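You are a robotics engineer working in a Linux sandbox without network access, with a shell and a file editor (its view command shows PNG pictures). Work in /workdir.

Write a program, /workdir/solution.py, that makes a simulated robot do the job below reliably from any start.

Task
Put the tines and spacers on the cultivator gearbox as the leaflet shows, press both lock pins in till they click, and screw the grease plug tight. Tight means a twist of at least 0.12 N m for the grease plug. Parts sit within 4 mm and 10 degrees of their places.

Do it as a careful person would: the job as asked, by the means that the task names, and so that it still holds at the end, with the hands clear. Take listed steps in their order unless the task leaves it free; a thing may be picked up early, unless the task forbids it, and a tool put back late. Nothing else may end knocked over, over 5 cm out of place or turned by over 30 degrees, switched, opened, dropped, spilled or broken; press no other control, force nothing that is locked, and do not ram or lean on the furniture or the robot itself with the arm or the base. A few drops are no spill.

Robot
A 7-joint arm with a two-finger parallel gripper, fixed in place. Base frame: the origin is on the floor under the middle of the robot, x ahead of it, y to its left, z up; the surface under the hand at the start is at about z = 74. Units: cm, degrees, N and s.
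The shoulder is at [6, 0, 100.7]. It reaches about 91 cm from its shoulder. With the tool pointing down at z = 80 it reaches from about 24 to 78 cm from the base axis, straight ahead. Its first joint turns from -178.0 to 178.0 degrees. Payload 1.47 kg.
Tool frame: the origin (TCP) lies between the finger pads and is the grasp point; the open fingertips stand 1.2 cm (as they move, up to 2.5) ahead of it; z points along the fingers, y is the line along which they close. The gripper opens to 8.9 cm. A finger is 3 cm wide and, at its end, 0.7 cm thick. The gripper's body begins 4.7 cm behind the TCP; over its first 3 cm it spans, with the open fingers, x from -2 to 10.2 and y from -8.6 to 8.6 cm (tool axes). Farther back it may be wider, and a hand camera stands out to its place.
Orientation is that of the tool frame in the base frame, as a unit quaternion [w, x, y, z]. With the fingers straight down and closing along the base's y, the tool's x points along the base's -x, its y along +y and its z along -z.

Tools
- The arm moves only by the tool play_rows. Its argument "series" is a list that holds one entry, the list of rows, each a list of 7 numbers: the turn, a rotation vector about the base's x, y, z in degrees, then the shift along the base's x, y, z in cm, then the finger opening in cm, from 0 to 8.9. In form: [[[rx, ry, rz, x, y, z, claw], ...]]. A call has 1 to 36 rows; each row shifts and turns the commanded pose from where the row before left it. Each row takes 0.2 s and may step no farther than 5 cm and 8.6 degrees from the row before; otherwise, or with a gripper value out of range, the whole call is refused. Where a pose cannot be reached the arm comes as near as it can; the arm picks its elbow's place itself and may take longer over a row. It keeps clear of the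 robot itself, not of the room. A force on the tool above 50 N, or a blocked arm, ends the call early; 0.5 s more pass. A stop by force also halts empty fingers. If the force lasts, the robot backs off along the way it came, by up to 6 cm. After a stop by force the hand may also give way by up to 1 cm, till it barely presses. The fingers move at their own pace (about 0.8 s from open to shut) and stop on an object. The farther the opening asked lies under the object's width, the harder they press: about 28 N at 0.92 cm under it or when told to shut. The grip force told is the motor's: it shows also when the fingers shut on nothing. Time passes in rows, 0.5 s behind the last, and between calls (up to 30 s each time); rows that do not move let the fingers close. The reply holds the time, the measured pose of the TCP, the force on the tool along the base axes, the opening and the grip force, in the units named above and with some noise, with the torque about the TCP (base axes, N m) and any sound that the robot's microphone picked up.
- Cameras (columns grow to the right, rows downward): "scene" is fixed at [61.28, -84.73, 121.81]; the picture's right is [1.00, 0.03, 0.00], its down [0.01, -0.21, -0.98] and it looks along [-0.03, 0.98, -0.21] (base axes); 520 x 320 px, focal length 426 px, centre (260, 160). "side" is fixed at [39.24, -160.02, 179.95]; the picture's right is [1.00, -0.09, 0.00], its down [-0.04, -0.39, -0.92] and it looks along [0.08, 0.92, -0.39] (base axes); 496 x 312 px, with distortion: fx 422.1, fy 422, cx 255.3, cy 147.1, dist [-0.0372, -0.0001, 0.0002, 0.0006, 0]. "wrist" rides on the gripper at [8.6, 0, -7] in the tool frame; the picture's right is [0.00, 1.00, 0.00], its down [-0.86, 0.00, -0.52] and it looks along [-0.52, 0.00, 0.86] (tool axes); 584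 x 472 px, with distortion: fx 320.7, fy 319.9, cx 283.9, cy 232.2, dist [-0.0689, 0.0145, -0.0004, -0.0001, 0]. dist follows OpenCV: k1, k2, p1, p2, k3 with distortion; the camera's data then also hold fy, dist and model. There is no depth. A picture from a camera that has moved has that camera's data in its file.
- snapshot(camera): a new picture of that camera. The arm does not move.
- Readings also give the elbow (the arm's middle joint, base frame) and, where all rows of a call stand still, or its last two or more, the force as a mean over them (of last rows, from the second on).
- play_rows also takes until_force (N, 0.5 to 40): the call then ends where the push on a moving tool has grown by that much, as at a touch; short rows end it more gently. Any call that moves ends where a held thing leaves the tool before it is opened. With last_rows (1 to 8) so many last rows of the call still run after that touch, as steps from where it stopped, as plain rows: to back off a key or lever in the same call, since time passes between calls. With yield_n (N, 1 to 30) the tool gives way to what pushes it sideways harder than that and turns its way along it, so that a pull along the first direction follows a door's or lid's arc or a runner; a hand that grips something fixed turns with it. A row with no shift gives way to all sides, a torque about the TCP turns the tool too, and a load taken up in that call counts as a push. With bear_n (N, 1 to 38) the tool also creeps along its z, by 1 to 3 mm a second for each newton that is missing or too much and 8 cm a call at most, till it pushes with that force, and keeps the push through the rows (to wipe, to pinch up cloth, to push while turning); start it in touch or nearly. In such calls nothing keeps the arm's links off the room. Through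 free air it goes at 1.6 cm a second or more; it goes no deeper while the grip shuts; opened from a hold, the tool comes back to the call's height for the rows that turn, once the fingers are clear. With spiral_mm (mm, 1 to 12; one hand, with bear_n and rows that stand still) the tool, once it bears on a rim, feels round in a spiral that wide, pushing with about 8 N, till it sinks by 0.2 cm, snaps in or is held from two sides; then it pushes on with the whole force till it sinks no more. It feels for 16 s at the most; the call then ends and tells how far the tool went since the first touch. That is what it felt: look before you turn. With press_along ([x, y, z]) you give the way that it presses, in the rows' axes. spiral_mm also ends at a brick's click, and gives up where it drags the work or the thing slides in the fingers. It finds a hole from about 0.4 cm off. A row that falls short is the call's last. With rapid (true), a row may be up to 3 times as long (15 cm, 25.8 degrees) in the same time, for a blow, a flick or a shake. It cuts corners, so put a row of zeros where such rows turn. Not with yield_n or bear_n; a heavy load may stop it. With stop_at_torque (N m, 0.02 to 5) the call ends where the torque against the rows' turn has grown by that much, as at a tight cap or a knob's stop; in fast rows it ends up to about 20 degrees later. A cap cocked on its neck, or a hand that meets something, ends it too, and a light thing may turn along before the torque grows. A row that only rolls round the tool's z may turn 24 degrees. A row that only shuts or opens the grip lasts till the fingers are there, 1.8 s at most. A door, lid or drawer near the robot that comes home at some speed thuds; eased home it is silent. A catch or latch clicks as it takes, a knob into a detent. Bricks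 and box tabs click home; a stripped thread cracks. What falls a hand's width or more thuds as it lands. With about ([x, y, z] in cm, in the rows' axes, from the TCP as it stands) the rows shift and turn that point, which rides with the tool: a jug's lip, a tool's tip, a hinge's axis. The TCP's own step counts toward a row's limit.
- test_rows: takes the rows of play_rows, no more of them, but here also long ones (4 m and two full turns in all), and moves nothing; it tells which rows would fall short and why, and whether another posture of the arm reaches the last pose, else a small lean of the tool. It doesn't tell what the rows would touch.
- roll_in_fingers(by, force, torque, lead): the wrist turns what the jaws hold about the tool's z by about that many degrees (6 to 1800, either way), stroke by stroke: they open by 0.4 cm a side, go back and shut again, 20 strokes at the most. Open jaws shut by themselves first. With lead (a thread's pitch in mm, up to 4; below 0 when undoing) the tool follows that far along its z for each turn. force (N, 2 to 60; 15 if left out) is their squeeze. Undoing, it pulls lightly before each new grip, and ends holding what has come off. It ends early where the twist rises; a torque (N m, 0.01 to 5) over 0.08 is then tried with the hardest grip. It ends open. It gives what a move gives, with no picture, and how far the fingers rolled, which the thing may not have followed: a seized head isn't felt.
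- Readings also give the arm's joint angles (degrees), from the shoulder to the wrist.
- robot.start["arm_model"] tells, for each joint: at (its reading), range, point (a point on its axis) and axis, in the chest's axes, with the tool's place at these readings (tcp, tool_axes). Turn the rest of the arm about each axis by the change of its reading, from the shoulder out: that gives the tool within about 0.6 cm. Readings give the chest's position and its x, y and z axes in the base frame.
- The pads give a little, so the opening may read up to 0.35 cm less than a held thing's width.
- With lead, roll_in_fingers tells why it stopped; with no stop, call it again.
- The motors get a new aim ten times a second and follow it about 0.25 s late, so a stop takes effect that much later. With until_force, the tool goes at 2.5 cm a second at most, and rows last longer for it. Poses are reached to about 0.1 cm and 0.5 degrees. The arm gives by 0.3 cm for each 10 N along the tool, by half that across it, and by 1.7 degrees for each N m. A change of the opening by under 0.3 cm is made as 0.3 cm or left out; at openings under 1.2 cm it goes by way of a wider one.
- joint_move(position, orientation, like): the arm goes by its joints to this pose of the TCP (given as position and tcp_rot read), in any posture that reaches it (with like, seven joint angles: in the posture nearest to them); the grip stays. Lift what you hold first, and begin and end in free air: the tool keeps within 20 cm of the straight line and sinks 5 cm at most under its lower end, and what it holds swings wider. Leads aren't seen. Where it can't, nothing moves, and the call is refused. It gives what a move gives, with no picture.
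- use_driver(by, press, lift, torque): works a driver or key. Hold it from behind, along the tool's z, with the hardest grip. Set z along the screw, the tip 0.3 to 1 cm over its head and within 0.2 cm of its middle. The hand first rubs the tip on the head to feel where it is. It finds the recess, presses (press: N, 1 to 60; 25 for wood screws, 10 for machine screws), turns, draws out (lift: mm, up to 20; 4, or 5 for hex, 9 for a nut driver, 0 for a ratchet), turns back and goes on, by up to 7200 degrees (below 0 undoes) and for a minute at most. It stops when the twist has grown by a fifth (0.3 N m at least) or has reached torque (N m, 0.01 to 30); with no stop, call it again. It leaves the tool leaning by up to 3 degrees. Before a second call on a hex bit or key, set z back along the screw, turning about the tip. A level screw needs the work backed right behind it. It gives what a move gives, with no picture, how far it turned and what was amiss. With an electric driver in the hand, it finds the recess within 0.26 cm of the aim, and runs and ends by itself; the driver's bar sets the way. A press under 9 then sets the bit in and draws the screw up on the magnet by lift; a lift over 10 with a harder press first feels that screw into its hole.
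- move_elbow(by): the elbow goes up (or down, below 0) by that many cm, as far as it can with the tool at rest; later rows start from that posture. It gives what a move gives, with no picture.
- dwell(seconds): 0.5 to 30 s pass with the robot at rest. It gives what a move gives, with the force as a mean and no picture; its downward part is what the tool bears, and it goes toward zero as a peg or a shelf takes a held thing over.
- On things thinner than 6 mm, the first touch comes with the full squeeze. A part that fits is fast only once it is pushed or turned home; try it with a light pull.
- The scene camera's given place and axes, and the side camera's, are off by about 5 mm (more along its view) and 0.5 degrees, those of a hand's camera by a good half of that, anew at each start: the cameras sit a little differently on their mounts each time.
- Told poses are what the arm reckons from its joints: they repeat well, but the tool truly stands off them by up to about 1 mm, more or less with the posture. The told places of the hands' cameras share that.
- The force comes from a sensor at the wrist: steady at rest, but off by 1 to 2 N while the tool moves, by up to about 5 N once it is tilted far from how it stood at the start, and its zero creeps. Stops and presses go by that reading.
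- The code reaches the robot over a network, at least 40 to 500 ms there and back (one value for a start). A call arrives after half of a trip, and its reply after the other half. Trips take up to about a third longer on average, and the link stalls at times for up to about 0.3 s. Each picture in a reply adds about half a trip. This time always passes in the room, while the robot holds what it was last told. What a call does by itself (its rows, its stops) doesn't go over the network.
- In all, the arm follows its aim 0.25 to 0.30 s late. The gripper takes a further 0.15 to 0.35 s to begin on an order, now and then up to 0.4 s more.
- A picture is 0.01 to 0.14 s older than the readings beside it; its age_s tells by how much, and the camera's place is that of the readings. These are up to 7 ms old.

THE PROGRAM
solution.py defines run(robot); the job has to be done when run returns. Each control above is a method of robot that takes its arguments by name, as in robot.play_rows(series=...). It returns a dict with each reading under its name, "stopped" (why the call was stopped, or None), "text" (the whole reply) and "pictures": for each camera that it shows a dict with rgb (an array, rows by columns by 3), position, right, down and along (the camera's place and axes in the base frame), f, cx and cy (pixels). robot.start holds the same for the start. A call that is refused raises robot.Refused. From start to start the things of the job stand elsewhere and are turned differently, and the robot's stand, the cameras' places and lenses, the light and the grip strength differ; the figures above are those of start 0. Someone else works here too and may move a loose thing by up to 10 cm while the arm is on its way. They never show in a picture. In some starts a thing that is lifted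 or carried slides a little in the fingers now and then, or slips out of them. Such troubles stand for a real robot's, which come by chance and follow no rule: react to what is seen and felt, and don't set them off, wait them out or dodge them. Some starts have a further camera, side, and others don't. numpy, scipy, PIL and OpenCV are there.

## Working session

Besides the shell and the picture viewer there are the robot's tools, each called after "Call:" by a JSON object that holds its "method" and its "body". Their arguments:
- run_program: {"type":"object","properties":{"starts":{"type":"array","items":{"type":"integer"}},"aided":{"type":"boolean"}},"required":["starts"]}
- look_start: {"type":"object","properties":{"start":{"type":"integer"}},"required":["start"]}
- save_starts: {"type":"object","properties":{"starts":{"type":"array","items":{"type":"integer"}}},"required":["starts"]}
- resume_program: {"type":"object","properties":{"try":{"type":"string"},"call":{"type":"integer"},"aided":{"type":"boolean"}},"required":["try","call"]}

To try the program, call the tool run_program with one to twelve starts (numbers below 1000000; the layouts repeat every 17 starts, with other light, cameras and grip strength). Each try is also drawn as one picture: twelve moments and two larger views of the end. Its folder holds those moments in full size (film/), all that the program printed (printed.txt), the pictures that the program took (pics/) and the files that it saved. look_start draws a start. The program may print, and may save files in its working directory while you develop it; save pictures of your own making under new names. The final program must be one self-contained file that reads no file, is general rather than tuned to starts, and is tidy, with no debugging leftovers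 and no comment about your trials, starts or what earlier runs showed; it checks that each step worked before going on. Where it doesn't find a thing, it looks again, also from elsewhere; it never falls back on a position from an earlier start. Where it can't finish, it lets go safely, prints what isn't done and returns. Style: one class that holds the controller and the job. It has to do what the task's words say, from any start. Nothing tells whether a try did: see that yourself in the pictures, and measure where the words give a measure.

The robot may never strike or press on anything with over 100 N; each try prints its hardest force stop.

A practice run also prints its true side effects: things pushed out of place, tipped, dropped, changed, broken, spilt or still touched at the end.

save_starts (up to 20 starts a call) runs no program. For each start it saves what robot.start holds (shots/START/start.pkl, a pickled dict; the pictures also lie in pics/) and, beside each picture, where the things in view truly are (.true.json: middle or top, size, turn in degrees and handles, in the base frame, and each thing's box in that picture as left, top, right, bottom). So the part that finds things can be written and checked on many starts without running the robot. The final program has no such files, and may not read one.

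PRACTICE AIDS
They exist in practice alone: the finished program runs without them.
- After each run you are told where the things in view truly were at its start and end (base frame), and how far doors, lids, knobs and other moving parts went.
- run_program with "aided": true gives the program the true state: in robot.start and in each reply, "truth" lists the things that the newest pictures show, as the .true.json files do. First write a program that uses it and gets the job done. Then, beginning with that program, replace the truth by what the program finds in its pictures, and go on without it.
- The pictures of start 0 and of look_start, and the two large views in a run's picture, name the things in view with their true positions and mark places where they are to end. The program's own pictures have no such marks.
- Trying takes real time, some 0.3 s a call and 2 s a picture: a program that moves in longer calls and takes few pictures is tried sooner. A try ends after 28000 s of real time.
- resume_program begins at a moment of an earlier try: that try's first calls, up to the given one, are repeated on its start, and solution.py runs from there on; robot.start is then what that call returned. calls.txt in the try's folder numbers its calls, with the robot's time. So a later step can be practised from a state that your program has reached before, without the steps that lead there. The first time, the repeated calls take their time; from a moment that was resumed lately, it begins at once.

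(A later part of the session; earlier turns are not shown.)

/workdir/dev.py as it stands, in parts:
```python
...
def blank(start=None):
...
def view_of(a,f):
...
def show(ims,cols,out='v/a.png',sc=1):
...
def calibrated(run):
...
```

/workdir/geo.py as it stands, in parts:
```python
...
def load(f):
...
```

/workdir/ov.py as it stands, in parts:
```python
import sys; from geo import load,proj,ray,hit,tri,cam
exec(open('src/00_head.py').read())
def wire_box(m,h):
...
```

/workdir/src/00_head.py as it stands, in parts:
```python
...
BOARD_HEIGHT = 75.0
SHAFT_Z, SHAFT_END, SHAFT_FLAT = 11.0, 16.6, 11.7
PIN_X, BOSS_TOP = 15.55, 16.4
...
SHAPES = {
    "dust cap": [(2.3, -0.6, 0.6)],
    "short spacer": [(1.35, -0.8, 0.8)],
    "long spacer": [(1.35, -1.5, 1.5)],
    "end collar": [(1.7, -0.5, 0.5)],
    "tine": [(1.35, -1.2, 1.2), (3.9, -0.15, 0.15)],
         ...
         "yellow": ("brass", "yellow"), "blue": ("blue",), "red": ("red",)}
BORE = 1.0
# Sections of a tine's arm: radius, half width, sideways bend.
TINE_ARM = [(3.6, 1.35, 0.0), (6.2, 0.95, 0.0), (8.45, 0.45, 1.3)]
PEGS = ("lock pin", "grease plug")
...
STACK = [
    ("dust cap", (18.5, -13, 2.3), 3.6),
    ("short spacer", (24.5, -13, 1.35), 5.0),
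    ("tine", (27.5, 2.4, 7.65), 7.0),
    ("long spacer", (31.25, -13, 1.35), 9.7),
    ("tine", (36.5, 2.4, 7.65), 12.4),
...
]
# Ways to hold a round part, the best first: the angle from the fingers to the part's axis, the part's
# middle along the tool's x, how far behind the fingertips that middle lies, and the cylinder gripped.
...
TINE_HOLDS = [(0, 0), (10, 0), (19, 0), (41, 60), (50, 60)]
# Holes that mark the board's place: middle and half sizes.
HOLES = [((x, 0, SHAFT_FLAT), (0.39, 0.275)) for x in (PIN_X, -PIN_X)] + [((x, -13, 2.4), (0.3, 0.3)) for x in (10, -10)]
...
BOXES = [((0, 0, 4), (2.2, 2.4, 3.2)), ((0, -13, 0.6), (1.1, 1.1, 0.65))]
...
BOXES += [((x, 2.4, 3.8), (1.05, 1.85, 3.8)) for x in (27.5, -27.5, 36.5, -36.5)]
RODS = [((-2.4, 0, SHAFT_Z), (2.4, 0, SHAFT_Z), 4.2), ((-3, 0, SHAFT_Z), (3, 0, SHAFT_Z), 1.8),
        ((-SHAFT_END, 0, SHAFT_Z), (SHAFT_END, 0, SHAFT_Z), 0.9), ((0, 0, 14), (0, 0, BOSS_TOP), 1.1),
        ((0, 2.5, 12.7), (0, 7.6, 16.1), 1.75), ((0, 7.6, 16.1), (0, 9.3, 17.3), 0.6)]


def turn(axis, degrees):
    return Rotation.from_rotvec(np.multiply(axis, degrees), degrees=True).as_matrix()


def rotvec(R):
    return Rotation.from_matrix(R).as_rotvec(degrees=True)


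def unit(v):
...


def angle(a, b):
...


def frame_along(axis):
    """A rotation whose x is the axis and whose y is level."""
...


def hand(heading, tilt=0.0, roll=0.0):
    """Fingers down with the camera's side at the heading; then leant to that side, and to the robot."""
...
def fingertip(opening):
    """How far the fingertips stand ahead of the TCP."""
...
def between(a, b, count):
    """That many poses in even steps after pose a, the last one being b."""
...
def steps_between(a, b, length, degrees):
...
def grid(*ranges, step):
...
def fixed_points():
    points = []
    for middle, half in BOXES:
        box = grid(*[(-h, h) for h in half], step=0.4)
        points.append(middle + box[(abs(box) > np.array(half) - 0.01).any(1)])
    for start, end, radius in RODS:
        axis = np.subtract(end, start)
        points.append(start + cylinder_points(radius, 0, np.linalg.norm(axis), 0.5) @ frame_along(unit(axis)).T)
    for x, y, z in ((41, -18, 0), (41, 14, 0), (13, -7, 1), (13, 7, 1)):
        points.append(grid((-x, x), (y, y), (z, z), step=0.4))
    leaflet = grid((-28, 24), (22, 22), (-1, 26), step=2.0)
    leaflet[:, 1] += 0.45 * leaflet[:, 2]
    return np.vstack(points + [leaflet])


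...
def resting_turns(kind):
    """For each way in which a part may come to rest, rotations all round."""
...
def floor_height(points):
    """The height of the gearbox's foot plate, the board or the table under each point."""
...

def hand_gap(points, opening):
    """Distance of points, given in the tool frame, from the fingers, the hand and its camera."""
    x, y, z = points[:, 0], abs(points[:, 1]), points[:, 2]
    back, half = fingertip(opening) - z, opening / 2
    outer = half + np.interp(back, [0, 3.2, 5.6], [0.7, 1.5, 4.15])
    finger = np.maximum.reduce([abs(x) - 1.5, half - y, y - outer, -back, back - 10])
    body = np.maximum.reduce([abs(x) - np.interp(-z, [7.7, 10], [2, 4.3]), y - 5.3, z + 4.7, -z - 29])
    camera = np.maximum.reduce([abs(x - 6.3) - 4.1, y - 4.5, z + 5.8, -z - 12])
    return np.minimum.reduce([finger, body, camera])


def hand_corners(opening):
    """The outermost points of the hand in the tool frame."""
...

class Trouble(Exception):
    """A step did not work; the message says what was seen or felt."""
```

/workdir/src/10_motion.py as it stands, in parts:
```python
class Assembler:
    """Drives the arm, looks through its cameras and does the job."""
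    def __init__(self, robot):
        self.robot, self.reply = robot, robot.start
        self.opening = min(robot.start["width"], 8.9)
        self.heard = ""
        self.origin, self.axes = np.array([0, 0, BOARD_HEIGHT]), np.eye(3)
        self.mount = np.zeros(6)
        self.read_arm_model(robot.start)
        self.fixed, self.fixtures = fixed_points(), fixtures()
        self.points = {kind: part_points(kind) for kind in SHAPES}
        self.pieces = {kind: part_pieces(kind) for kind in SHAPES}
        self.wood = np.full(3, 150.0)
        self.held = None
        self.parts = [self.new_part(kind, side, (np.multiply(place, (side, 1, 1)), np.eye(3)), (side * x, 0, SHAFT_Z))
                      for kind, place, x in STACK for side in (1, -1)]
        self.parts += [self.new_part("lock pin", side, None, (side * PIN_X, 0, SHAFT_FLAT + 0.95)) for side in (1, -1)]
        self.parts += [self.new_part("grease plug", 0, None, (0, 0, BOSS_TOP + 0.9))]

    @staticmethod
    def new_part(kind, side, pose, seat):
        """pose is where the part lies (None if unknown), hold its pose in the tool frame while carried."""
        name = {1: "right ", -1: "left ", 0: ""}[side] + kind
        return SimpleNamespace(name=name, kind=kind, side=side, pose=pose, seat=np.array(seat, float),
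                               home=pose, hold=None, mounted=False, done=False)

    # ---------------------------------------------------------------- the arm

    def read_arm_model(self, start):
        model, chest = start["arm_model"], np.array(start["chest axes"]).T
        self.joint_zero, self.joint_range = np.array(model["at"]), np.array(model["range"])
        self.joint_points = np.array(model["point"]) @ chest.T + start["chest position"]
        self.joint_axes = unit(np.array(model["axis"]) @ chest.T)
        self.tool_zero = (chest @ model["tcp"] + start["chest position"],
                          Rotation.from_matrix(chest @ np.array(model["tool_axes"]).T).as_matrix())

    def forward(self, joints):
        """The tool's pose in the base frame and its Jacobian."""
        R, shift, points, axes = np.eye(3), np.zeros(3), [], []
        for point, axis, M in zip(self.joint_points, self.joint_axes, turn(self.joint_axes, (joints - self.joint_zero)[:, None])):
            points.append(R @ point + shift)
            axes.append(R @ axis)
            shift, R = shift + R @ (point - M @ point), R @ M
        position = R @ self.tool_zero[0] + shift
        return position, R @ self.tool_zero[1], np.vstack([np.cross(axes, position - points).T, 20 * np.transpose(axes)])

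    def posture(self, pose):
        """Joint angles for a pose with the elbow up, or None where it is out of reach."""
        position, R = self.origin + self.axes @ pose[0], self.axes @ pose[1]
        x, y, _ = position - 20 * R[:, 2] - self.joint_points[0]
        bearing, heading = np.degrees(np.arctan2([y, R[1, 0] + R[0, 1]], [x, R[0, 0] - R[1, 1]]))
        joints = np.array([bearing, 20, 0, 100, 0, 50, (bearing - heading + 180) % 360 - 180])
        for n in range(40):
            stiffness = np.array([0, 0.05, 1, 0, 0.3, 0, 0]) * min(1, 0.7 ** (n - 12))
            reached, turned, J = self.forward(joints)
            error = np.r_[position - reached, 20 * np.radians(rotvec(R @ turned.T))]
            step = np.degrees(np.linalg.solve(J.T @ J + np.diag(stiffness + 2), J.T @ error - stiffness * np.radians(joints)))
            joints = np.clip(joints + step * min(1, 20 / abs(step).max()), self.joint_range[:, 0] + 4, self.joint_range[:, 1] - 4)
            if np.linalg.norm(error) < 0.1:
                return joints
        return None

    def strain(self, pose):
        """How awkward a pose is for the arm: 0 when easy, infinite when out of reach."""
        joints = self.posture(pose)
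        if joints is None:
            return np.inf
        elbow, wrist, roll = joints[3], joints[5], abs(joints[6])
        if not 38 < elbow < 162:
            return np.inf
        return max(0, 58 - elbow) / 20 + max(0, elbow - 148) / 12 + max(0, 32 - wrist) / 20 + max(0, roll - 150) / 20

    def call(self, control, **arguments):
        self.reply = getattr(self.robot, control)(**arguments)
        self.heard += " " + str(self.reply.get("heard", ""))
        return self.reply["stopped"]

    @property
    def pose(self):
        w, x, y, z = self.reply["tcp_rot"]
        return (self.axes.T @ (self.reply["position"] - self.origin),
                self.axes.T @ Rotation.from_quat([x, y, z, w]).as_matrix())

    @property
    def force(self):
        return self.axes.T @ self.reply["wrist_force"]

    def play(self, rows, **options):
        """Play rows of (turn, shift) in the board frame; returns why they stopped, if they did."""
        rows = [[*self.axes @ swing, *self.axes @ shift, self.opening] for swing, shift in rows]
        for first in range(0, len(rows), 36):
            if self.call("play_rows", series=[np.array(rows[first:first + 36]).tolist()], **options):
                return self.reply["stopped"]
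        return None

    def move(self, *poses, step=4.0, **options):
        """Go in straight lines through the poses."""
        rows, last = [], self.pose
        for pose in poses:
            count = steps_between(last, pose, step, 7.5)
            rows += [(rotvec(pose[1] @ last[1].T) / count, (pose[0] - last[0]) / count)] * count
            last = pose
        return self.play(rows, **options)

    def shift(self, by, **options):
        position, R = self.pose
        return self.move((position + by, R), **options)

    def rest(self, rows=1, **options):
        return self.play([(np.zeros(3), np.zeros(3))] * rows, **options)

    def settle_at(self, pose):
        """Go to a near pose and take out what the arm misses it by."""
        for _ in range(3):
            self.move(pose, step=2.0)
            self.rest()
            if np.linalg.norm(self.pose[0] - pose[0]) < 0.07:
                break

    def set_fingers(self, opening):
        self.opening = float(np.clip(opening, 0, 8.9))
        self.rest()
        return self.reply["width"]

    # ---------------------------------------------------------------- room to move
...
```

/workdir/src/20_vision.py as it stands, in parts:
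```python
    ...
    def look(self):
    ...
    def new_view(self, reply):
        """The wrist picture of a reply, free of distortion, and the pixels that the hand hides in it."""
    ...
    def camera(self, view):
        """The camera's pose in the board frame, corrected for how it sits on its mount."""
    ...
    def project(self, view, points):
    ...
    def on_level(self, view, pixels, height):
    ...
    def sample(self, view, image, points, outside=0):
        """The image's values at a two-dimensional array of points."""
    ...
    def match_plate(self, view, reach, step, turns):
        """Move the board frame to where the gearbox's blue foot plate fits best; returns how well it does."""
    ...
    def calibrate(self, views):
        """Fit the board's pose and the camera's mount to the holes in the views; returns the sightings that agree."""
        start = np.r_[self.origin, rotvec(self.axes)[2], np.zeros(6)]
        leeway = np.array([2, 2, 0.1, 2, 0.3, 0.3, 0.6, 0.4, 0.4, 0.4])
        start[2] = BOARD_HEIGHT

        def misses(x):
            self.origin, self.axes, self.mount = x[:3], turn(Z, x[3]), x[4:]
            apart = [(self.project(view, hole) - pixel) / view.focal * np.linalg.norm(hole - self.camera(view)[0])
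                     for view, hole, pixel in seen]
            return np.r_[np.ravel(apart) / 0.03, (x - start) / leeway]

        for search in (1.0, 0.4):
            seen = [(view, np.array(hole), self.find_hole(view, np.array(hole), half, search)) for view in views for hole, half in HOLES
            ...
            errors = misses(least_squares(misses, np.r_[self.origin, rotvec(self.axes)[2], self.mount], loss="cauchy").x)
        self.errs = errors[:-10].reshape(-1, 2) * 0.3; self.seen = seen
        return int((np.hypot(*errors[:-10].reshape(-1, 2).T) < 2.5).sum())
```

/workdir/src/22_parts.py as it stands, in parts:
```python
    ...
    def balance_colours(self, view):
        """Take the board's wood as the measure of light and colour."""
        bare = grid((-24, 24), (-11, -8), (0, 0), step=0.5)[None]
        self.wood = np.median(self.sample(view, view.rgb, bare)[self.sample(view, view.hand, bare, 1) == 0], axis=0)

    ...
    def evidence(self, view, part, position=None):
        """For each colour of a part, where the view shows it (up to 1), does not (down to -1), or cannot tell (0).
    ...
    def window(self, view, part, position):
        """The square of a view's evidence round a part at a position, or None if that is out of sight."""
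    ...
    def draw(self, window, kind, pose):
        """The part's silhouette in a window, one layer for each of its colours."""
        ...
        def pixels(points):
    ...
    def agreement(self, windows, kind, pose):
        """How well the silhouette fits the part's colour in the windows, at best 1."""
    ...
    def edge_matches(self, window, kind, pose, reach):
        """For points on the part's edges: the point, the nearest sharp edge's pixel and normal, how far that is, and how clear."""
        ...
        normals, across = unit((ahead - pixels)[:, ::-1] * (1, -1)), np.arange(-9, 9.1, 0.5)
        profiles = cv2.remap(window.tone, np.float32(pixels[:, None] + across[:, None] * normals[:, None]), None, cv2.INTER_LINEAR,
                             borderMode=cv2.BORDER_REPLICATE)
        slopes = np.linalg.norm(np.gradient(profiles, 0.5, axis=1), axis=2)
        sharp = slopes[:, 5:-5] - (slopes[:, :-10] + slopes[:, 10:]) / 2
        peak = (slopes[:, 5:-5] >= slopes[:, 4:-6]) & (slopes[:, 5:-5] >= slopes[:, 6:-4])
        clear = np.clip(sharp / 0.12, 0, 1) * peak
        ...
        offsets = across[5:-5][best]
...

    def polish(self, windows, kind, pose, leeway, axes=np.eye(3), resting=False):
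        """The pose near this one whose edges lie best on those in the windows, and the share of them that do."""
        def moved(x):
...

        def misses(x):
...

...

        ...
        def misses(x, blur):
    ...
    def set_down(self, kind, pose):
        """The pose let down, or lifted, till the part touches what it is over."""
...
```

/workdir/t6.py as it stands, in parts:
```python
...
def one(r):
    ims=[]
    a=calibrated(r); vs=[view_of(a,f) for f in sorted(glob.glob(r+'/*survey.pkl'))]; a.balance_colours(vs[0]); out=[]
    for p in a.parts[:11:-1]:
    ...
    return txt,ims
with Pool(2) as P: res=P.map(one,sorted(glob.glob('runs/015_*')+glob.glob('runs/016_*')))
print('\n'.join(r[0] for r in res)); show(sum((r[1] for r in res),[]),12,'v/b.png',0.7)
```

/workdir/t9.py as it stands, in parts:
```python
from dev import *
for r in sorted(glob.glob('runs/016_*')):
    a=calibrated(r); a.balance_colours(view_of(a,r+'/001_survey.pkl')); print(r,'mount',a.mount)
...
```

```bash
cd /workdir && python3 - <<'E'
p=open('src/22_parts.py').read()
p=p.replace('''        profiles = cv2.remap(window.tone, np.float32(pixels[:, None] + across[:, None] * normals[:, None]), None, cv2.INTER_LINEAR,
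                             borderMode=cv2.BORDER_REPLICATE)
        slopes = np.linalg.norm(np.gradient(profiles, 0.5, axis=1), axis=2)
        sharp = slopes[:, 5:-5] - (slopes[:, :-10] + slopes[:, 10:]) / 2
''','''        profiles = np.exp(cv2.remap(window.tone, np.float32(pixels[:, None] + across[:, None] * normals[:, None]), None,
                                    cv2.INTER_LINEAR, borderMode=cv2.BORDER_REPLICATE))
        slopes = np.linalg.norm(np.gradient(profiles, 0.5, axis=1), axis=2)
        sharp = (slopes[:, 5:-5] - (slopes[:, :-10] + slopes[:, 10:]) / 2) / profiles[:, 5:-5].mean(2)
''')
open('src/22_parts.py','w').write(p)
E
export OMP_NUM_THREADS=1 OPENBLAS_NUM_THREADS=1; python3 t4.py locate;  python3 t4.py held; python3 t6.py | cut -c1-130
```

```text
lock pin      43 mean mm [ 0.05 -0.01  0.39] sd [2.78 4.21 0.72] max 22.1 ang med 1.5 max 9.1 score 0.59 min 0.35 0.06s
dust cap      16 mean mm [0.89 0.03 0.15] sd [1.03 0.98 0.25] max 2.8 ang med 0.8 max 11.1 score 0.79 min 0.58 0.05s
short spacer  16 mean mm [0.25 0.01 0.62] sd [1.15 1.06 0.07] max 2.3 ang med 0.3 max 1.4 score 0.71 min 0.66 0.05s
tine          29 mean mm [ 0.43 -1.03  0.01] sd [1.29 0.87 0.01] max 4.8 ang med 1.7 max 14.3 score 0.16 min 0.06 0.07s
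long spacer   14 mean mm [ 0.67 -0.23  0.73] sd [1.45 1.34 0.13] max 3.5 ang med 0.9 max 7.2 score 0.48 min 0.34 0.05s
end collar    13 mean mm [ 0.21 -0.14  0.05] sd [1.7  0.97 0.13] max 3.0 ang med 1.1 max 1.6 score 0.77 min 0.73 0.06s
grease plug   1 mean mm [ 0.05 -1.13 -0.08] sd [0. 0. 0.] max 1.1 ang med 0.2 max 0.2 score 0.82 min 0.82 0.04s
lock pin      22 mean mm [-0.43 -0.3   0.07] sd [1.89 1.5  1.94] max 7.9 ang med 3.6 max 40.1 score 0.47 min 0.13 0.06s
dust cap      16 mean mm [-1.57  0.22 -0.16] sd [1.27 0.47 0.76] max 4.9 ang med 0.8 max 2.2 score 0.60 min 0.49 0.05s
short spacer  16 mean mm [-1.97  0.05  0.54] sd [0.96 0.41 0.86] max 3.8 ang med 1.0 max 2.0 score 0.60 min 0.53 0.05s
tine          28 mean mm [-0.32  0.42  0.31] sd [1.62 0.46 2.41] max 5.7 ang med 3.7 max 6.6 score 0.15 min -0.03 0.08s
long spacer   14 mean mm [-0.83  0.18 -1.33] sd [1.73 0.41 1.3 ] max 4.1 ang med 2.7 max 16.7 score 0.36 min 0.28 0.05s
end collar    12 mean mm [-0.65  0.02 -1.25] sd [1.18 0.24 1.48] max 4.0 ang med 1.8 max 8.8 score 0.38 min 0.20 0.06s
grease plug   1 mean mm [ 0.15 -0.32 -2.18] sd [0. 0. 0.] max 2.2 ang med 4.4 max 4.4 score 0.51 min 0.51 0.04s
tart18 0.83(0.65) e[0 1 0] a 0 z-1.0 3s | 0.62(0.48) e[0 1 1] a 0 z+0.0 1s | 0.61(0.40) e[-1  2  1] a 6 z+0.1 1s
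tart20 0.82(0.65) e[ 0 -1  0] a 0 z-1.0 6s | 0.60(0.59) e[ 0 -1  0] a 6 z+0.1 1s | 0.59(0.38) e[-1 -2  1] a 8 z+0.1 1s
tart21 0.77(0.60) e[1 0 0] a 0 z-1.0 3s | 0.56(0.51) e[0 0 1] a 2 z+0.0 1s | 0.51(0.33) e[2 0 1] a 5 z+0.1 1s
tart22 0.84(0.64) e[-1  1  0] a 0 z-1.0 2s | 0.64(0.52) e[0 1 0] a 2 z-0.0 1s | 0.57(0.36) e[-2  2  1] a 4 z+0.1 1s
tart23 0.75(0.61) e[1 0 0] a 0 z-1.0 4s | 0.58(0.56) e[0 0 1] a 2 z+0.0 1s | 0.57(0.35) e[1 1 1] a 5 z-0.1 1s
tart24 0.81(0.65) e[2 0 0] a 0 z-1.0 4s | 0.65(0.62) e[2 0 1] a 2 z-0.0 1s | 0.62(0.39) e[2 0 1] a 2 z-0.0 1s
tart25 0.58(0.47) e[1 0 0] a 0 z-1.0 4s | 0.61(0.53) e[ 0  0 -2] a15 z+0.1 1s | 0.53(0.38) e[ 0 -1  1] a 5 z+0.1 1s
tart28 0.85(0.65) e[ 1 -1  0] a 0 z-1.0 4s | 0.57(0.56) e[ 0 -1  1] a 4 z-0.0 1s | 0.55(0.37) e[ 1 -1  0] a 7 z+0.1 1s
tart29 0.77(0.69) e[-1  0  1] a 1 z-0.0 3s | 0.56(0.54) e[0 0 1] a 7 z+0.1 1s | 0.54(0.39) e[0 2 1] a 5 z+0.1 1s
tart30 0.61(0.58) e[0 1 0] a 0 z-1.0 4s | 0.66(0.66) e[0 1 1] a 1 z-0.0 1s | 0.66(0.39) e[0 1 1] a 5 z+0.1 1s
tart32 0.83(0.67) e[1 0 0] a 0 z-1.0 1s | 0.49(0.48) e[0 0 1] a 3 z+0.1 1s | 0.44(0.36) e[1 0 1] a 4 z+0.1 1s
tart33 0.83(0.68) e[0 1 0] a 0 z-1.0 3s | 0.65(0.61) e[0 0 1] a 4 z+0.1 1s | 0.61(0.44) e[0 0 1] a 3 z-0.0 1s
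tart10 0.83(0.64) e[1 1 0] a 0 z-1.0 3s | 0.63(0.62) e[0 1 1] a 4 z+0.0 1s | 0.62(0.43) e[1 1 1] a 2 z-0.0 1s
tart11 0.82(0.63) e[-1  0  0] a 0 z-1.0 3s | 0.64(0.61) e[-1 -1  1] a 6 z+0.1 1s | 0.61(0.40) e[-2 -1  1] a 4 z-0.1 1s
tart15 0.80(0.66) e[ 1 -2  0] a 0 z-1.0 3s | 0.56(0.55) e[ 0 -1  1] a 2 z+0.0 1s | 0.55(0.39) e[ 1 -1  1] a 6 z-0.1 1s
tart2 0.81(0.68) e[1 1 0] a 0 z-1.0 8s | 0.66(0.64) e[ 5 22  2] a 8 z-0.1 1s | 0.61(0.44) e[2 2 1] a 3 z+0.1 1s
tart3 0.82(0.64) e[-1 -1  0] a 0 z-1.0 7s | 0.60(0.59) e[-1 -2  0] a 6 z+0.1 1s | 0.60(0.38) e[-2 -2  1] a 7 z+0.1 1s
tart5 0.79(0.64) e[ 0 -1  0] a 0 z-1.0 3s | 0.62(0.47) e[ 0 -1  0] a 6 z+0.1 1s | 0.51(0.36) e[-1  0  1] a 5 z+0.1 1s
tart6 0.79(0.62) e[1 1 0] a 0 z-1.0 4s | 0.52(0.49) e[1 1 1] a 5 z-0.1 1s | 0.49(0.41) e[1 0 1] a 2 z-0.0 1s
tart8 0.66(0.57) e[1 0 0] a 0 z-1.0 3s | 0.64(0.60) e[ 1  0 -3] a17 z+0.1 1s | 0.60(0.43) e[ 0 -1  1] a 6 z+0.1 1s
```

```bash
cd /workdir && cut -c1-170 runs/016_start3/printed.txt | head -64; tail -5 runs/016_start5/printed.txt | cut -c1-250
```

```text
right lock pin [ 12.64 -15.32   0.6 ] [-0.67 -0.74  0.  ]
left lock pin [ -0.09 -20.35  -0.3 ] [ 0.74 -0.67 -0.  ]
grease plug [  6.24 -15.99   1.6 ] [-0. -0. -1.]
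  32.0 right lock pin picked cost 4.8 c [ 12.6  -15.33   3.54] lean 0 h 48 F [-0.1 -0.2  0.4] w 1.27 j [ 34   7 -10 139   2  34  20] 
  64.8 left lock pin picked cost 3.4 c [ -0.09 -20.31   2.68] lean 0 h 138 F [ 0.2 -0.1  0.2] w 0.49 j [ 39 -10   1 161   0  29 -53] 
 100.6 right dust cap picked cost 0.4 c [ 18.46 -13.02   5.27] lean 0 h -0 F [ 0.3  0.4 -0.2] w 4.56 j [ 16  10   2 132  -1  38  64] 
 107.1 right dust cap on c [14.97 -0.05 10.97] lean 0 h 0 F [-0.1  0.4 -0.4] w 4.56 j [ 23  22   5 104  -2  54  74] 
 112.5 right dust cap home c [ 3.58 -0.03 10.97] lean 0 h -0 F [ 5.9 -0.9  0.5] w 4.56 j [ 31  18   8 110  -4  52  87] 
 129.4 left dust cap picked cost 0.4 c [-18.5  -13.01   5.29] lean 0 h -180 F [-0.4  0.4  0. ] w 4.56 j [ 68   9   2 133  -1  38 -64] 
 136.2 left dust cap on c [-15.01  -0.03  11.05] lean 0 h 180 F [0.  0.  0.3] w 4.56 j [ 60  21   1 105   0  54 -74] 
 141.7 left dust cap home c [-3.65  0.01 11.05] lean 0 h -180 F [-6.9  1.5 -0.5] w 4.56 j [ 53  18  -4 110   2  52 -87] 
 158.6 right short spacer picked cost 2.0 c [ 24.47 -13.01   4.37] lean 0 h -0 F [-0.2 -0.2  0. ] w 2.67 j [ 23  16 -11 126   5  39  53] 
 165.0 right short spacer on c [15.22  0.03 10.96] lean 0 h 0 F [ 0.2 -0.1  0.1] w 2.67 j [ 33  22  -6 103   2  54  70] 
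 170.1 right short spacer home c [ 4.93 -0.05 11.02] lean 1 h 0 F [ 4.3  0.1 -0.5] w 2.67 j [ 41  18  -3 109   0  52  82] 
 186.1 left short spacer picked cost 2.0 c [-24.47 -12.94   4.38] lean 0 h 180 F [ 0.1  0.1 -0.1] w 2.67 j [ 58  15  18 127  -8  39 -53] 
 192.6 left short spacer on c [-15.25  -0.01  10.95] lean 0 h 180 F [-0.5 -0.1 -0.3] w 2.67 j [ 50  22  12 104  -5  55 -70] 
 197.7 left short spacer home c [-5.03 -0.   11.02] lean 0 h -180 F [-8.2  0.3 -0.6] w 2.67 j [ 41  18  10 109  -4  53 -82] 
 213.9 right tine picked cost 0.4 c [27.52  2.38 13.08] lean 0 h 90 F [-0.   0.1 -3.3] w 0.27 j [ 25  33 -10  80   6  68 -30] 
 220.6 right tine on c [15.58 -0.07 10.95] lean 0 h 90 F [ 0.7  0.7 -4.4] w 0.27 j [ 33  20  -6 102   3  58 -19] 
 225.0 right tine home c [ 7.   -0.06 10.95] lean 0 h 90 F [ 6.9  1.7 -3.8] w 0.27 j [ 40  16  -3 107   1  56  -8] 
 238.6 left tine picked cost 0.4 c [-27.51   2.32  13.09] lean 0 h 90 F [ 0.1  0.5 -2.8] w 0.27 j [63 31 10 82 -6 68 29] 
 246.6 left tine on c [-15.62  -0.03  11.  ] lean 0 h 90 F [ 0.1  0.1 -2.8] w 0.27 j [ 55  19   6 104  -2  57  17] 
 251.1 left tine home c [-7.03 -0.04 11.01] lean 1 h 90 F [-6.9 -0.4 -2.8] w 0.27 j [ 48  16   4 108   0  56   6] 
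 266.4 right long spacer picked cost 0.5 c [ 31.29 -12.98   4.41] lean 0 h -0 F [ 0.1  0.2 -0.6] w 2.67 j [ 23  23 -19 116  11  43  43] 
 275.1 right long spacer on c [15.86 -0.01 10.99] lean 0 h -0 F [-0.   0.1 -2.5] w 2.67 j [ 38  23 -13 102   6  56  68] 
 279.0 right long spacer home c [ 9.71 -0.03 11.01] lean 0 h -0 F [ 1.5  1.1 -2.6] w 2.67 j [ 43  20 -11 107   5  54  75] stopped in row 14: the force on the tool
 295.9 left long spacer picked cost 0.5 c [-31.13 -13.01   4.34] lean 0 h 180 F [ 0.  -0.1 -0.7] w 2.67 j [ 80  21   3 118  -2  42 -50] 
 302.8 left long spacer on c [-15.98  -0.06  11.  ] lean 0 h -180 F [-0.3 -0.1 -0.4] w 2.67 j [ 64  22  -3 104   2  54 -74] 
 306.3 left long spacer home c [-9.76 -0.03 11.05] lean 1 h -180 F [-7.1  2.3 -1.9] w 2.67 j [ 59  19  -4 108   2  53 -81] 
 321.2 right tine picked cost 0.5 c [36.54  2.4  13.1 ] lean 10 h 90 F [ 0.  -0.1 -2.7] w 0.27 j [ 27  38 -25  76  24  63 -47] 
 328.4 right tine on c [15.64  0.   10.99] lean 10 h 90 F [ 0.3 -0.4 -2.9] w 0.27 j [ 50  16 -25 113  13  44 -27] 
 330.7 right tine home c [12.32  0.02 11.02] lean 10 h 90 F [ 4.7 -1.  -2.4] w 0.27 j [ 53  13 -24 115  11  43 -21] 
 345.4 left tine picked cost 0.4 c [-36.47   2.3   13.06] lean 0 h 90 F [ 0.1  0.4 -3.2] w 0.27 j [80 42 -4 64  3 75 31] 
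 352.8 left tine on c [-15.64  -0.01  10.98] lean 0 h 90 F [ 0.4 -0.2 -3.2] w 0.27 j [ 69  19  -9 103   3  57  13] 
 355.1 left tine home c [-12.39  -0.03  10.96] lean 0 h 90 F [-7.1  0.4 -4.2] w 0.27 j [ 66  18 -10 106   4  57   9] 
 371.5 right end collar picked cost 0.6 c [ 37.73 -13.02   4.74] lean 10 h 0 F [-0.1 -0.6 -0.7] w 3.35 j [ 24  39 -33  94  30  64  25] 
 378.4 right end collar on c [14.85 -0.02 11.03] lean 10 h 0 F [ 0.3 -0.3 -0.3] w 3.35 j [ 51  28 -32  99  27  63  53] 
 379.7 right end collar home c [14.02 -0.06 11.02] lean 10 h -0 F [ 5.4  0.5 -1.3] w 3.35 j [ 52  28 -32 100  26  63  54] 
 396.6 left end collar picked cost 0.6 c [-37.85 -13.02   4.71] lean 10 h -180 F [ 0.1  0.2 -0.8] w 3.35 j [ 90  32   1  98  -9  58 -39] 
 403.5 left end collar on c [-14.92   0.01  10.96] lean 10 h -180 F [ 0.1  0.1 -0.5] w 3.35 j [ 70  24  -6 101  -8  59 -66] 
 404.8 left end collar home c [-14.12  -0.04  11.01] lean 10 h -180 F [-6.1  0.4 -0.8] w 3.35 j [ 69  23  -6 102  -8  58 -67] 
 420.7 right lock pin picked cost 2.0 c [ 14.02 -14.95   3.61] lean 45 h 121 F [ 0.1 -0.4 -0.3] w 1.27 j [ 103  -33  -95  153   51   13 -122] 
 435.6 right lock pin in c [15.51  0.04 13.85] lean 45 h -20 F [0.2 0.1 0.6] w 1.27 j [ 3 30  7 96 42 74 56] stopped in row 13: the force on the tool
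 454.0 right lock pin pressed -0.14         snap c [16.39  0.07 15.88] lean 2 h -0 F [ 1.7 -1.4 36.1] w 0.0 j [ 23  20   4 100   1  59  72] 
 468.2 left lock pin picked cost 2.8 c [ -5.93 -15.09   3.59] lean 45 h 60 F [ 0.5  0.4 -0.6] w 1.27 j [  34   -4   31  158 -101   31  143] 
 482.1 left lock pin in c [-15.5   -0.02  14.5 ] lean 45 h -180 F [-0.4 -0.1 -0.6] w 1.27 j [ 80  39  -3  78 -35  90 -50] stopped in row 9: the force on the tool 
   !! left left lock pin : left lock pin  at [-15.54  -0.01  13.1 ] off [-0.03  0.01 -0.3 ] ang 1 -77.0 1
 495.5 left lock pin pressed -0.07       snap c [-16.39   0.07  15.95] lean 0 h 179 F [ 0.5 -0.8  0.5] w 0.0 j [ 57  19   5 102  -2  58 -72] stopped in row 7: the force o
 511.1 grease plug picked cost 1.3 c [  6.24 -16.01   4.63] lean 0 h -140 F [0.4 0.1 0. ] w 2.48 j [  41   -1   -7  147   -1   35 -140] 
 524.4 grease plug in c [ 0.04  0.03 17.57] lean 0 h 10 F [0.6 0.2 0.4] w 2.48 j [ 41  13   3 104   0  63  79] stopped in row 10: the force on the tool
 600.5 grease plug rolled 1060.0       snap                       c [ 0.01  0.05 19.28] lean 1 h -70 F [0.4 0.1 0.1] w 3.75 j [ 41  14   3 104  -1  63 160] 
 622.3 grease plug rolled 11.0       snap                        c [ 0.03  0.09 19.37] lean 1 h 88 F [ 0.4 -0.5  0.6] w 3.75 j [ 27  14  19 104  -4  62   4] the twist at 
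DONE
           ~~~~~~~~~~~~^^
Refused: it found no way there; nothing moved
```

```bash
cd /workdir && cat > t10.py <<'E'
from dev import *
r='runs/016_start3'; a=calibrated(r); ims=[]
for f,x0 in (('064',18.5),('056',31.25),('056',24.5),('060',-31.25),('040',24.5),('060',-24.5)):
    v=view_of(a,glob.glob(r+'/'+f+'*.pkl')[0]); 
    for z in (0.3,):
        g=np.dstack([*np.meshgrid(np.arange(-4,4,0.02)+x0,-np.arange(-4,4,0.02)-13),np.full((400,400),z)])
        im=a.sample(v,v.rgb,g); im[::50,::4]=(255,0,0); im[::4,::50]=(255,0,0); ims.append(im); print(a.camera(v)[0])
show(ims,3)
E
python3 t10.py
```

```text
[ 15.6  -17.57  17.18]
[ 49.48 -13.04  12.92]
[ 49.48 -13.04  12.92]
[-49.44 -13.14  12.98]
[ 40.92 -12.97  14.49]
[-49.44 -13.14  12.98]
```

View /workdir/v/a.png

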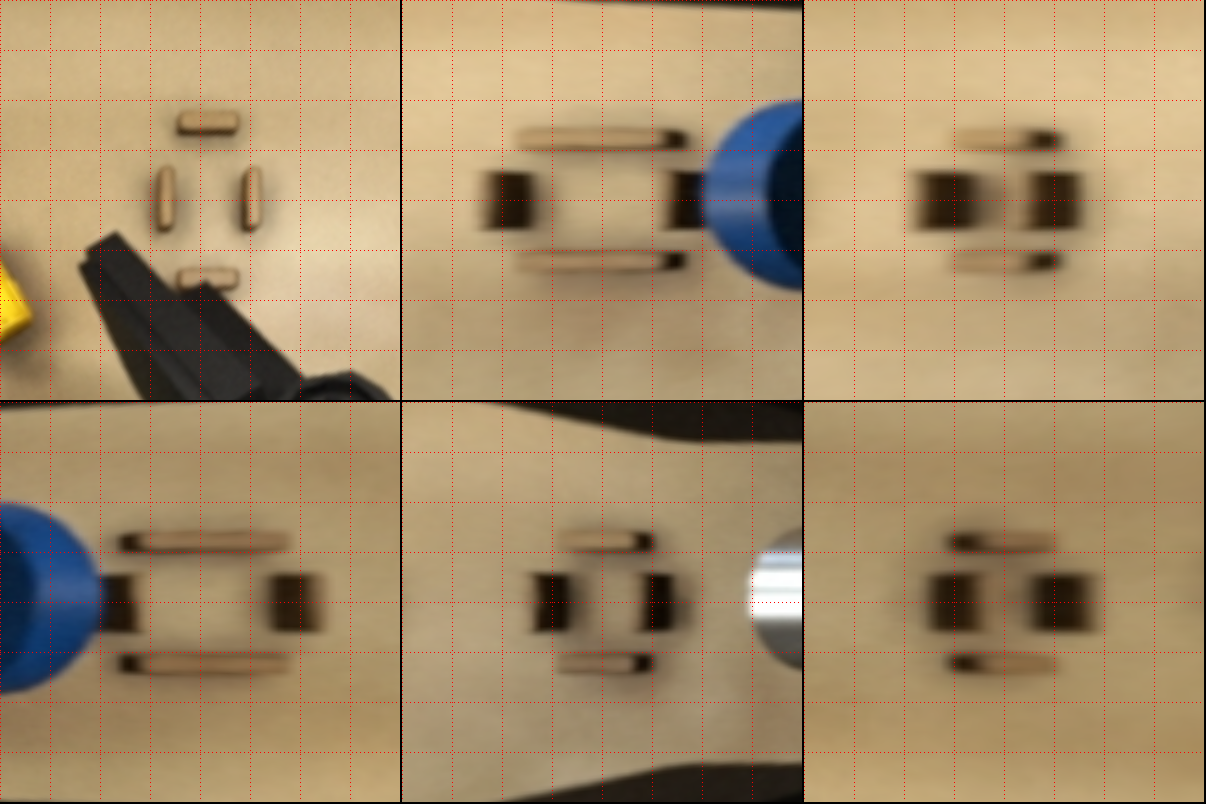

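```bash
cd /workdir && cp -r src src_v2 && python3 - <<'E'
h=open('src/00_head.py').read()
a=h.index('# Ways to hold a round part'); b=h.index('# Holes that mark')
h=h[:a]+h[b:]
h=h.replace('''RODS = [''','''CRADLES = [((side * x + dx, y + dy, 0.2), half) for kind, (x, y, _), _ in STACK if kind != "tine" for side in (1, -1)
           for radius, _, end in SHAPES[kind] for s in (1, -1)
           for dx, dy, half in ((s * (end + 0.25), 0, (0.15, 0.6, 0.2)), (0, s * (0.7 + 0.37 * radius), (end, 0.2, 0.2)))]
RODS = [''')
h=h.replace('''(0, 9.3, 17.3), 0.6)]
''','''(0, 9.3, 17.3), 0.6)]
# Places of the tool and the angles of hand() from which the kit is surveyed, and further ones for a search.
SURVEY = [((0, -12, 36), (90, -31, 0)), ((-14, -11, 25), (90, -31, 0)), ((-12, -8, 25), (180, -10, 20)),
          ((14, -11, 25), (90, -31, 0)), ((12, -8, 25), (0, -10, 20))]
SEARCH = SURVEY + [((side * x, y, 25), (90, tilt, 0)) for x, y, tilt in ((32, -14, -31), (13, 3, -31), (30, -2, -40)) for side in (1, -1)]
# How far a pose is in doubt along and about three axes: lying on a level, anyhow, and between the fingers.
ON_LEVEL = np.array([1, 1, 0.01, 0.1, 0.1, 25])
ANYHOW = np.array([0.8, 0.8, 0.8, 12, 12, 20])
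IN_HAND = np.array([0.4, 0.03, 0.4, 1, 9, 1])
''')
h=h.replace("    for middle, half in BOXES:\n        box","    for middle, half in BOXES + CRADLES:\n        box")
h=h[:h.index('class Trouble')]
h=h.replace('''def hand_gap(''','''def set_down(points, pose):
    """The pose let down, or lifted, till the part with these points touches what it is over."""
    placed = pose[0] + points @ pose[1].T
    return pose[0] - (placed[:, 2] - floor_height(placed)).min() * Z, pose[1]


def settled(points, pose):
    """The pose tipped a little, to where the part lies lowest."""
    across = frame_along(pose[1][:, 0])[:, 1]
    for tips in (np.arange(-15, 16, 3), np.arange(-2, 2.1, 0.5)):
        pose = min((set_down(points, (pose[0], turn(across, tip) @ pose[1])) for tip in tips), key=lambda tipped: tipped[0][2])
    return pose


def sunk(points):
    """How deep the points reach into the fixed blocks."""
    return max((half - abs(points - middle)).min(1).max() for middle, half in BOXES)


def round_hold(kind, slant, corner, along, beyond, piece=0):
    """A hold on a cylinder whose axis makes an angle with the fingers. The point of the fingertips' edge
    at x = corner lies that far along the axis, and beyond it. at and R are the part's pose in the tool frame."""
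    R, width = turn(Y, slant - 90), 2 * SHAPES[kind][piece][0]
    return SimpleNamespace(at=(corner, 0, fingertip(width)) - R @ (along, 0, beyond), R=R, width=width)


def part_holds(kind):
    """The ways to hold a part, each with a cost; those that it can be fitted with come first."""
    radius, _, end = SHAPES[kind][0]
    reach = min(radius - 0.16, max(0.8, 0.6 * radius), 1.1)
    standing = [(slant, 1.5, min(end - 0.15, 0.8), beyond) for slant, beyond in ((45, 0), (35, -0.15), (55, 0.15))]
    upright = [(0, corner, min(end - 0.12, 0.8), 0) for corner in (0, 0.8)] + [(18, 1.5, min(end - 0.12, 0.8), -0.6)]
    if kind == "lock pin":
        fitting = [(slant, -1.5, along, reach) for along in (-0.25, 0.25) for slant in (45, 60, 35)] + upright[:1]
        others = [(90, 0, along, reach) for along in (0, 0.9, -0.9, 1.6, -1.6)]
        others += [(90 + s * tilt, 1.5 * s, s * along, reach) for tilt, along in ((15, 0.8), (15, 0), (15, 1.6), (30, 0.4), (45, 0.2)) for s in (1, -1)]
        others += [(*grip, reach, 1) for grip in ((90, 0, 2.7), (90, 0, 3.5), (75, -1.5, 1.5), (75, -1.5, 2.1), (60, -1.5, 1.9),
                                                  (45, -1.5, 2.4), (105, 1.5, 4.0), (120, 1.5, 3.2))]
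    elif kind == "grease plug":
        fitting = upright + [(45, -1.5, -0.3, 1.05), (60, -1.5, -0.2, 0.9), (35, -1.5, -0.6, 1.05), (40, 1.5, 0.9, -0.3)]
        others = [(90, 0, along, beyond) for beyond in (reach, 0.35) for along in (0, 1.1, -1.1)]
        others += [(90 + s * tilt, 1.5 * s, s * 0.4, 0.9) for tilt in (20, 40) for s in (1, -1)] + [(135, -1.5, -0.5, 0), (180, 0, -0.5, 0)]
    else:
        fitting = [(80 if kind == "end collar" else 90, 1.5, min(end - 0.15, 0.4), reach)] + standing
        others = [(90, 0, 0, reach), (65, -1.5, -0.3, reach)] + upright
    if kind == "tine":
        fitting, others = tine_holds([(45, 1.5, -0.25, 0), (35, 1.5, -0.25, -0.15), (55, 1.5, -0.25, 0.15)]), []
    else:
        fitting, others = ([round_hold(kind, *grip) for grip in grips] for grips in (fitting, others))
    if kind in PEGS:
        start, tip = SHAPES[kind][0][1], SHAPES[kind][1][2]
        others += [SimpleNamespace(at=np.array([x, -(start + tip) / 2, fingertip(tip - start) - reach]), R=turn(Z, 90), width=tip - start)
                   for x in (0, 1.0, -1.0)]
    return [SimpleNamespace(at=flip @ hold.at, R=flip @ hold.R, width=hold.width, fitting=n < len(fitting), cost=1.2 * n / len(fitting + others))
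            for n, hold in enumerate(fitting + others) for flip in (np.eye(3), turn(Z, 180))]


def tine_holds(stub_grips):
    """A tine is pinched by its disc in a gap between two arms, or by the stub of its hub."""
    holds = [SimpleNamespace(at=np.array([-5 * np.sin(np.radians(lean)), 0, fingertip(0.3) + 1.85]), R=hand(90, -lean - gap).T, width=0.3)
             for gap in (0, 60, -60, 120, -120, 180) for lean in (0, 10, -10, 19, -19)]
    for stub in (round_hold("tine", *grip) for grip in stub_grips):
        holds += [SimpleNamespace(at=stub.at, R=stub.R @ turn(X, spin) @ turn(Z, face), width=stub.width)
                  for spin in range(0, 360, 20) for face in (0, 180)]
    return holds


def hand_gap(''')
open('src/00_head.py','w').write(h.rstrip()+'\n\n\n')

m=open('src/10_motion.py').read()
m=m.replace('''        self.wood = np''','''        self.holds = {kind: part_holds(kind) for kind in SHAPES}
        self.wood = np''')
m=m.replace("(0, 0, BOSS_TOP + 0.9)","(0, 0, BOSS_TOP + 1.2)")
m=m.replace('''        """pose is where the part lies (None if unknown), hold its pose in the tool frame while carried."""''','''        """pose is where the part lies (None if unknown), near where it was last, hold how the fingers have it."""''')
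m=m.replace("home=pose, hold=None, mounted=False, done=False)","home=pose, near=np.zeros(3), hold=None, mounted=False, done=False)")
m=m.replace('''        self.reply = getattr(self.robot, control)(**arguments)
        self.heard += " " + str(self.reply.get("heard", ""))
        return self.reply["stopped"]
''','''        """Use a control of the robot; returns why it stopped, if it did. Raises if a carried part is gone."""
        try:
            self.reply = getattr(self.robot, control)(**arguments)
        except self.robot.Refused as refusal:
            raise RuntimeError("the robot refused a move: %s" % refusal) from refusal
        self.heard += " " + str(self.reply.get("heard", ""))
        if self.held and (self.reply["width"] < 0.12 or "left the tool" in (self.reply["stopped"] or "")):
            self.forget_held()
            raise RuntimeError("it slipped out of the fingers")
        return self.reply["stopped"]

    def forget_held(self):
        part, pose, self.held = self.held, self.held_pose(), None
        part.pose, part.near = pose if part.mounted else None, pose[0]
''')
a=m.index("    @staticmethod\n    def clearance"); 
m=m[:a]+'''    @staticmethod
    def headroom(pose, opening):
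        """The hand's least height over the board or the table."""
        corners = pose[0] + hand_corners(opening) @ pose[1].T
        return (corners[:, 2] - floor_height(corners)).min()

    @staticmethod
    def clearance(pose, opening, obstacles):
        """The hand's least distance from the obstacles."""
        local = (obstacles - pose[0]) @ pose[1]
        local = local[(abs(local[:, 0] - 3) < 10) & (abs(local[:, 1]) < 11) & (local[:, 2] < 5)]
        return hand_gap(local, opening).min(initial=2.5)

    def way_clearance(self, poses):
        obstacles, least = self.obstacles(), np.inf
        tree = cKDTree(obstacles) if self.held else None
        for a, b in zip(poses, poses[1:]):
            for pose in between(a, b, steps_between(a, b, 1.2, 6)):
                least = min(least, self.headroom(pose, self.opening), self.clearance(pose, self.opening, obstacles))
                if self.held:
                    position, R = self.held_pose(pose)
                    points = position + self.points[self.held.kind][::3] @ R.T
                    least = min(least, tree.query(points, distance_upper_bound=2)[0].min(), (points[:, 2] - floor_height(points)).min())
        return least

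    def held_pose(self, pose=None):
        position, R = pose or self.pose
        return position + R @ self.held.hold.at, R @ self.held.hold.R

    def raised(self, pose, height):
        """The pose lifted to a height and, where the arm needs it, drawn in or out till it is in reach."""
        position = np.r_[pose[0][:2], max(pose[0][2], height)]
        inward = unit((self.axes.T @ (self.joint_points[0] - self.origin) - position) * (1, 1, 0))
        for way in (0, 3, -3, 6, -6, 9, 12, 16, 20):
            if self.strain((position + way * inward, pose[1])) < 2.5:
                return position + way * inward, pose[1]
        return position, pose[1]

    def way_to(self, goal, turns=()):
        """The lowest way from here to the goal that is clear, else the clearest; the hand passes through the turns."""
        start, best = self.pose, (-np.inf, None)
        enough = min(1.2, self.way_clearance([start, start]) - 0.1, self.way_clearance([goal, goal]) - 0.1)
        for height in (-np.inf, 9, 13, 17, 21, 25, 29):
            a, b = (self.raised(pose, height) if height > pose[0][2] else pose for pose in (start, goal))
            way = [a] * (a is not start) + [(a[0] + (b[0] - a[0]) * n / (len(turns) + 1), R) for n, R in enumerate(turns, 1)]
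            way += [b] * (b is not goal) + [goal]
            room = self.way_clearance([start] + way)
            if room > best[0]:
                best = (room, way)
            if room >= enough:
                break
        return best[1]

    def travel(self, goal, opening=None):
        """Go from one free pose to another. Where the arm needs a new posture, it takes that high up."""
        joints, now = self.posture(goal), np.array(self.reply["joint angles"])
        if joints is None:
            raise RuntimeError("a pose is out of reach")
        if opening is not None and opening < self.opening:
            self.set_fingers(opening)
        count = int(abs(joints - now)[4:].max() // 50)
        turns = [self.axes.T @ self.forward(now + (joints - now) * n / (count + 1))[1] for n in range(1, count + 1)]
        if abs(joints - now)[2] > 50 or not self.arrives(*self.way_to(goal, turns)):
            self.free_move(*self.way_to(self.raised(self.pose, 26)))
            self.swing_to(self.raised(goal, 26), turns)
            self.free_move(*self.way_to(goal))
        if opening is not None and opening != self.opening:
            self.set_fingers(opening)

    def arrives(self, *poses, step=3.0):
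        """Move where nothing should be met; False if the arm cannot get there as it stands."""
        def there():
            return np.linalg.norm(self.pose[0] - poses[-1][0]) < 0.6 and np.linalg.norm(rotvec(self.pose[1] @ poses[-1][1].T)) < 4

        stopped = self.move(*poses, step=step)
        if stopped and ("force" in stopped or "blocked" in stopped):
            raise RuntimeError("the arm met something: " + stopped)
        if not there() and steps_between(self.pose, poses[-1], 3, 10) == 1:
            self.move(poses[-1], step=1.0, until_force=10)
        return there()

    def free_move(self, *poses, step=3.0):
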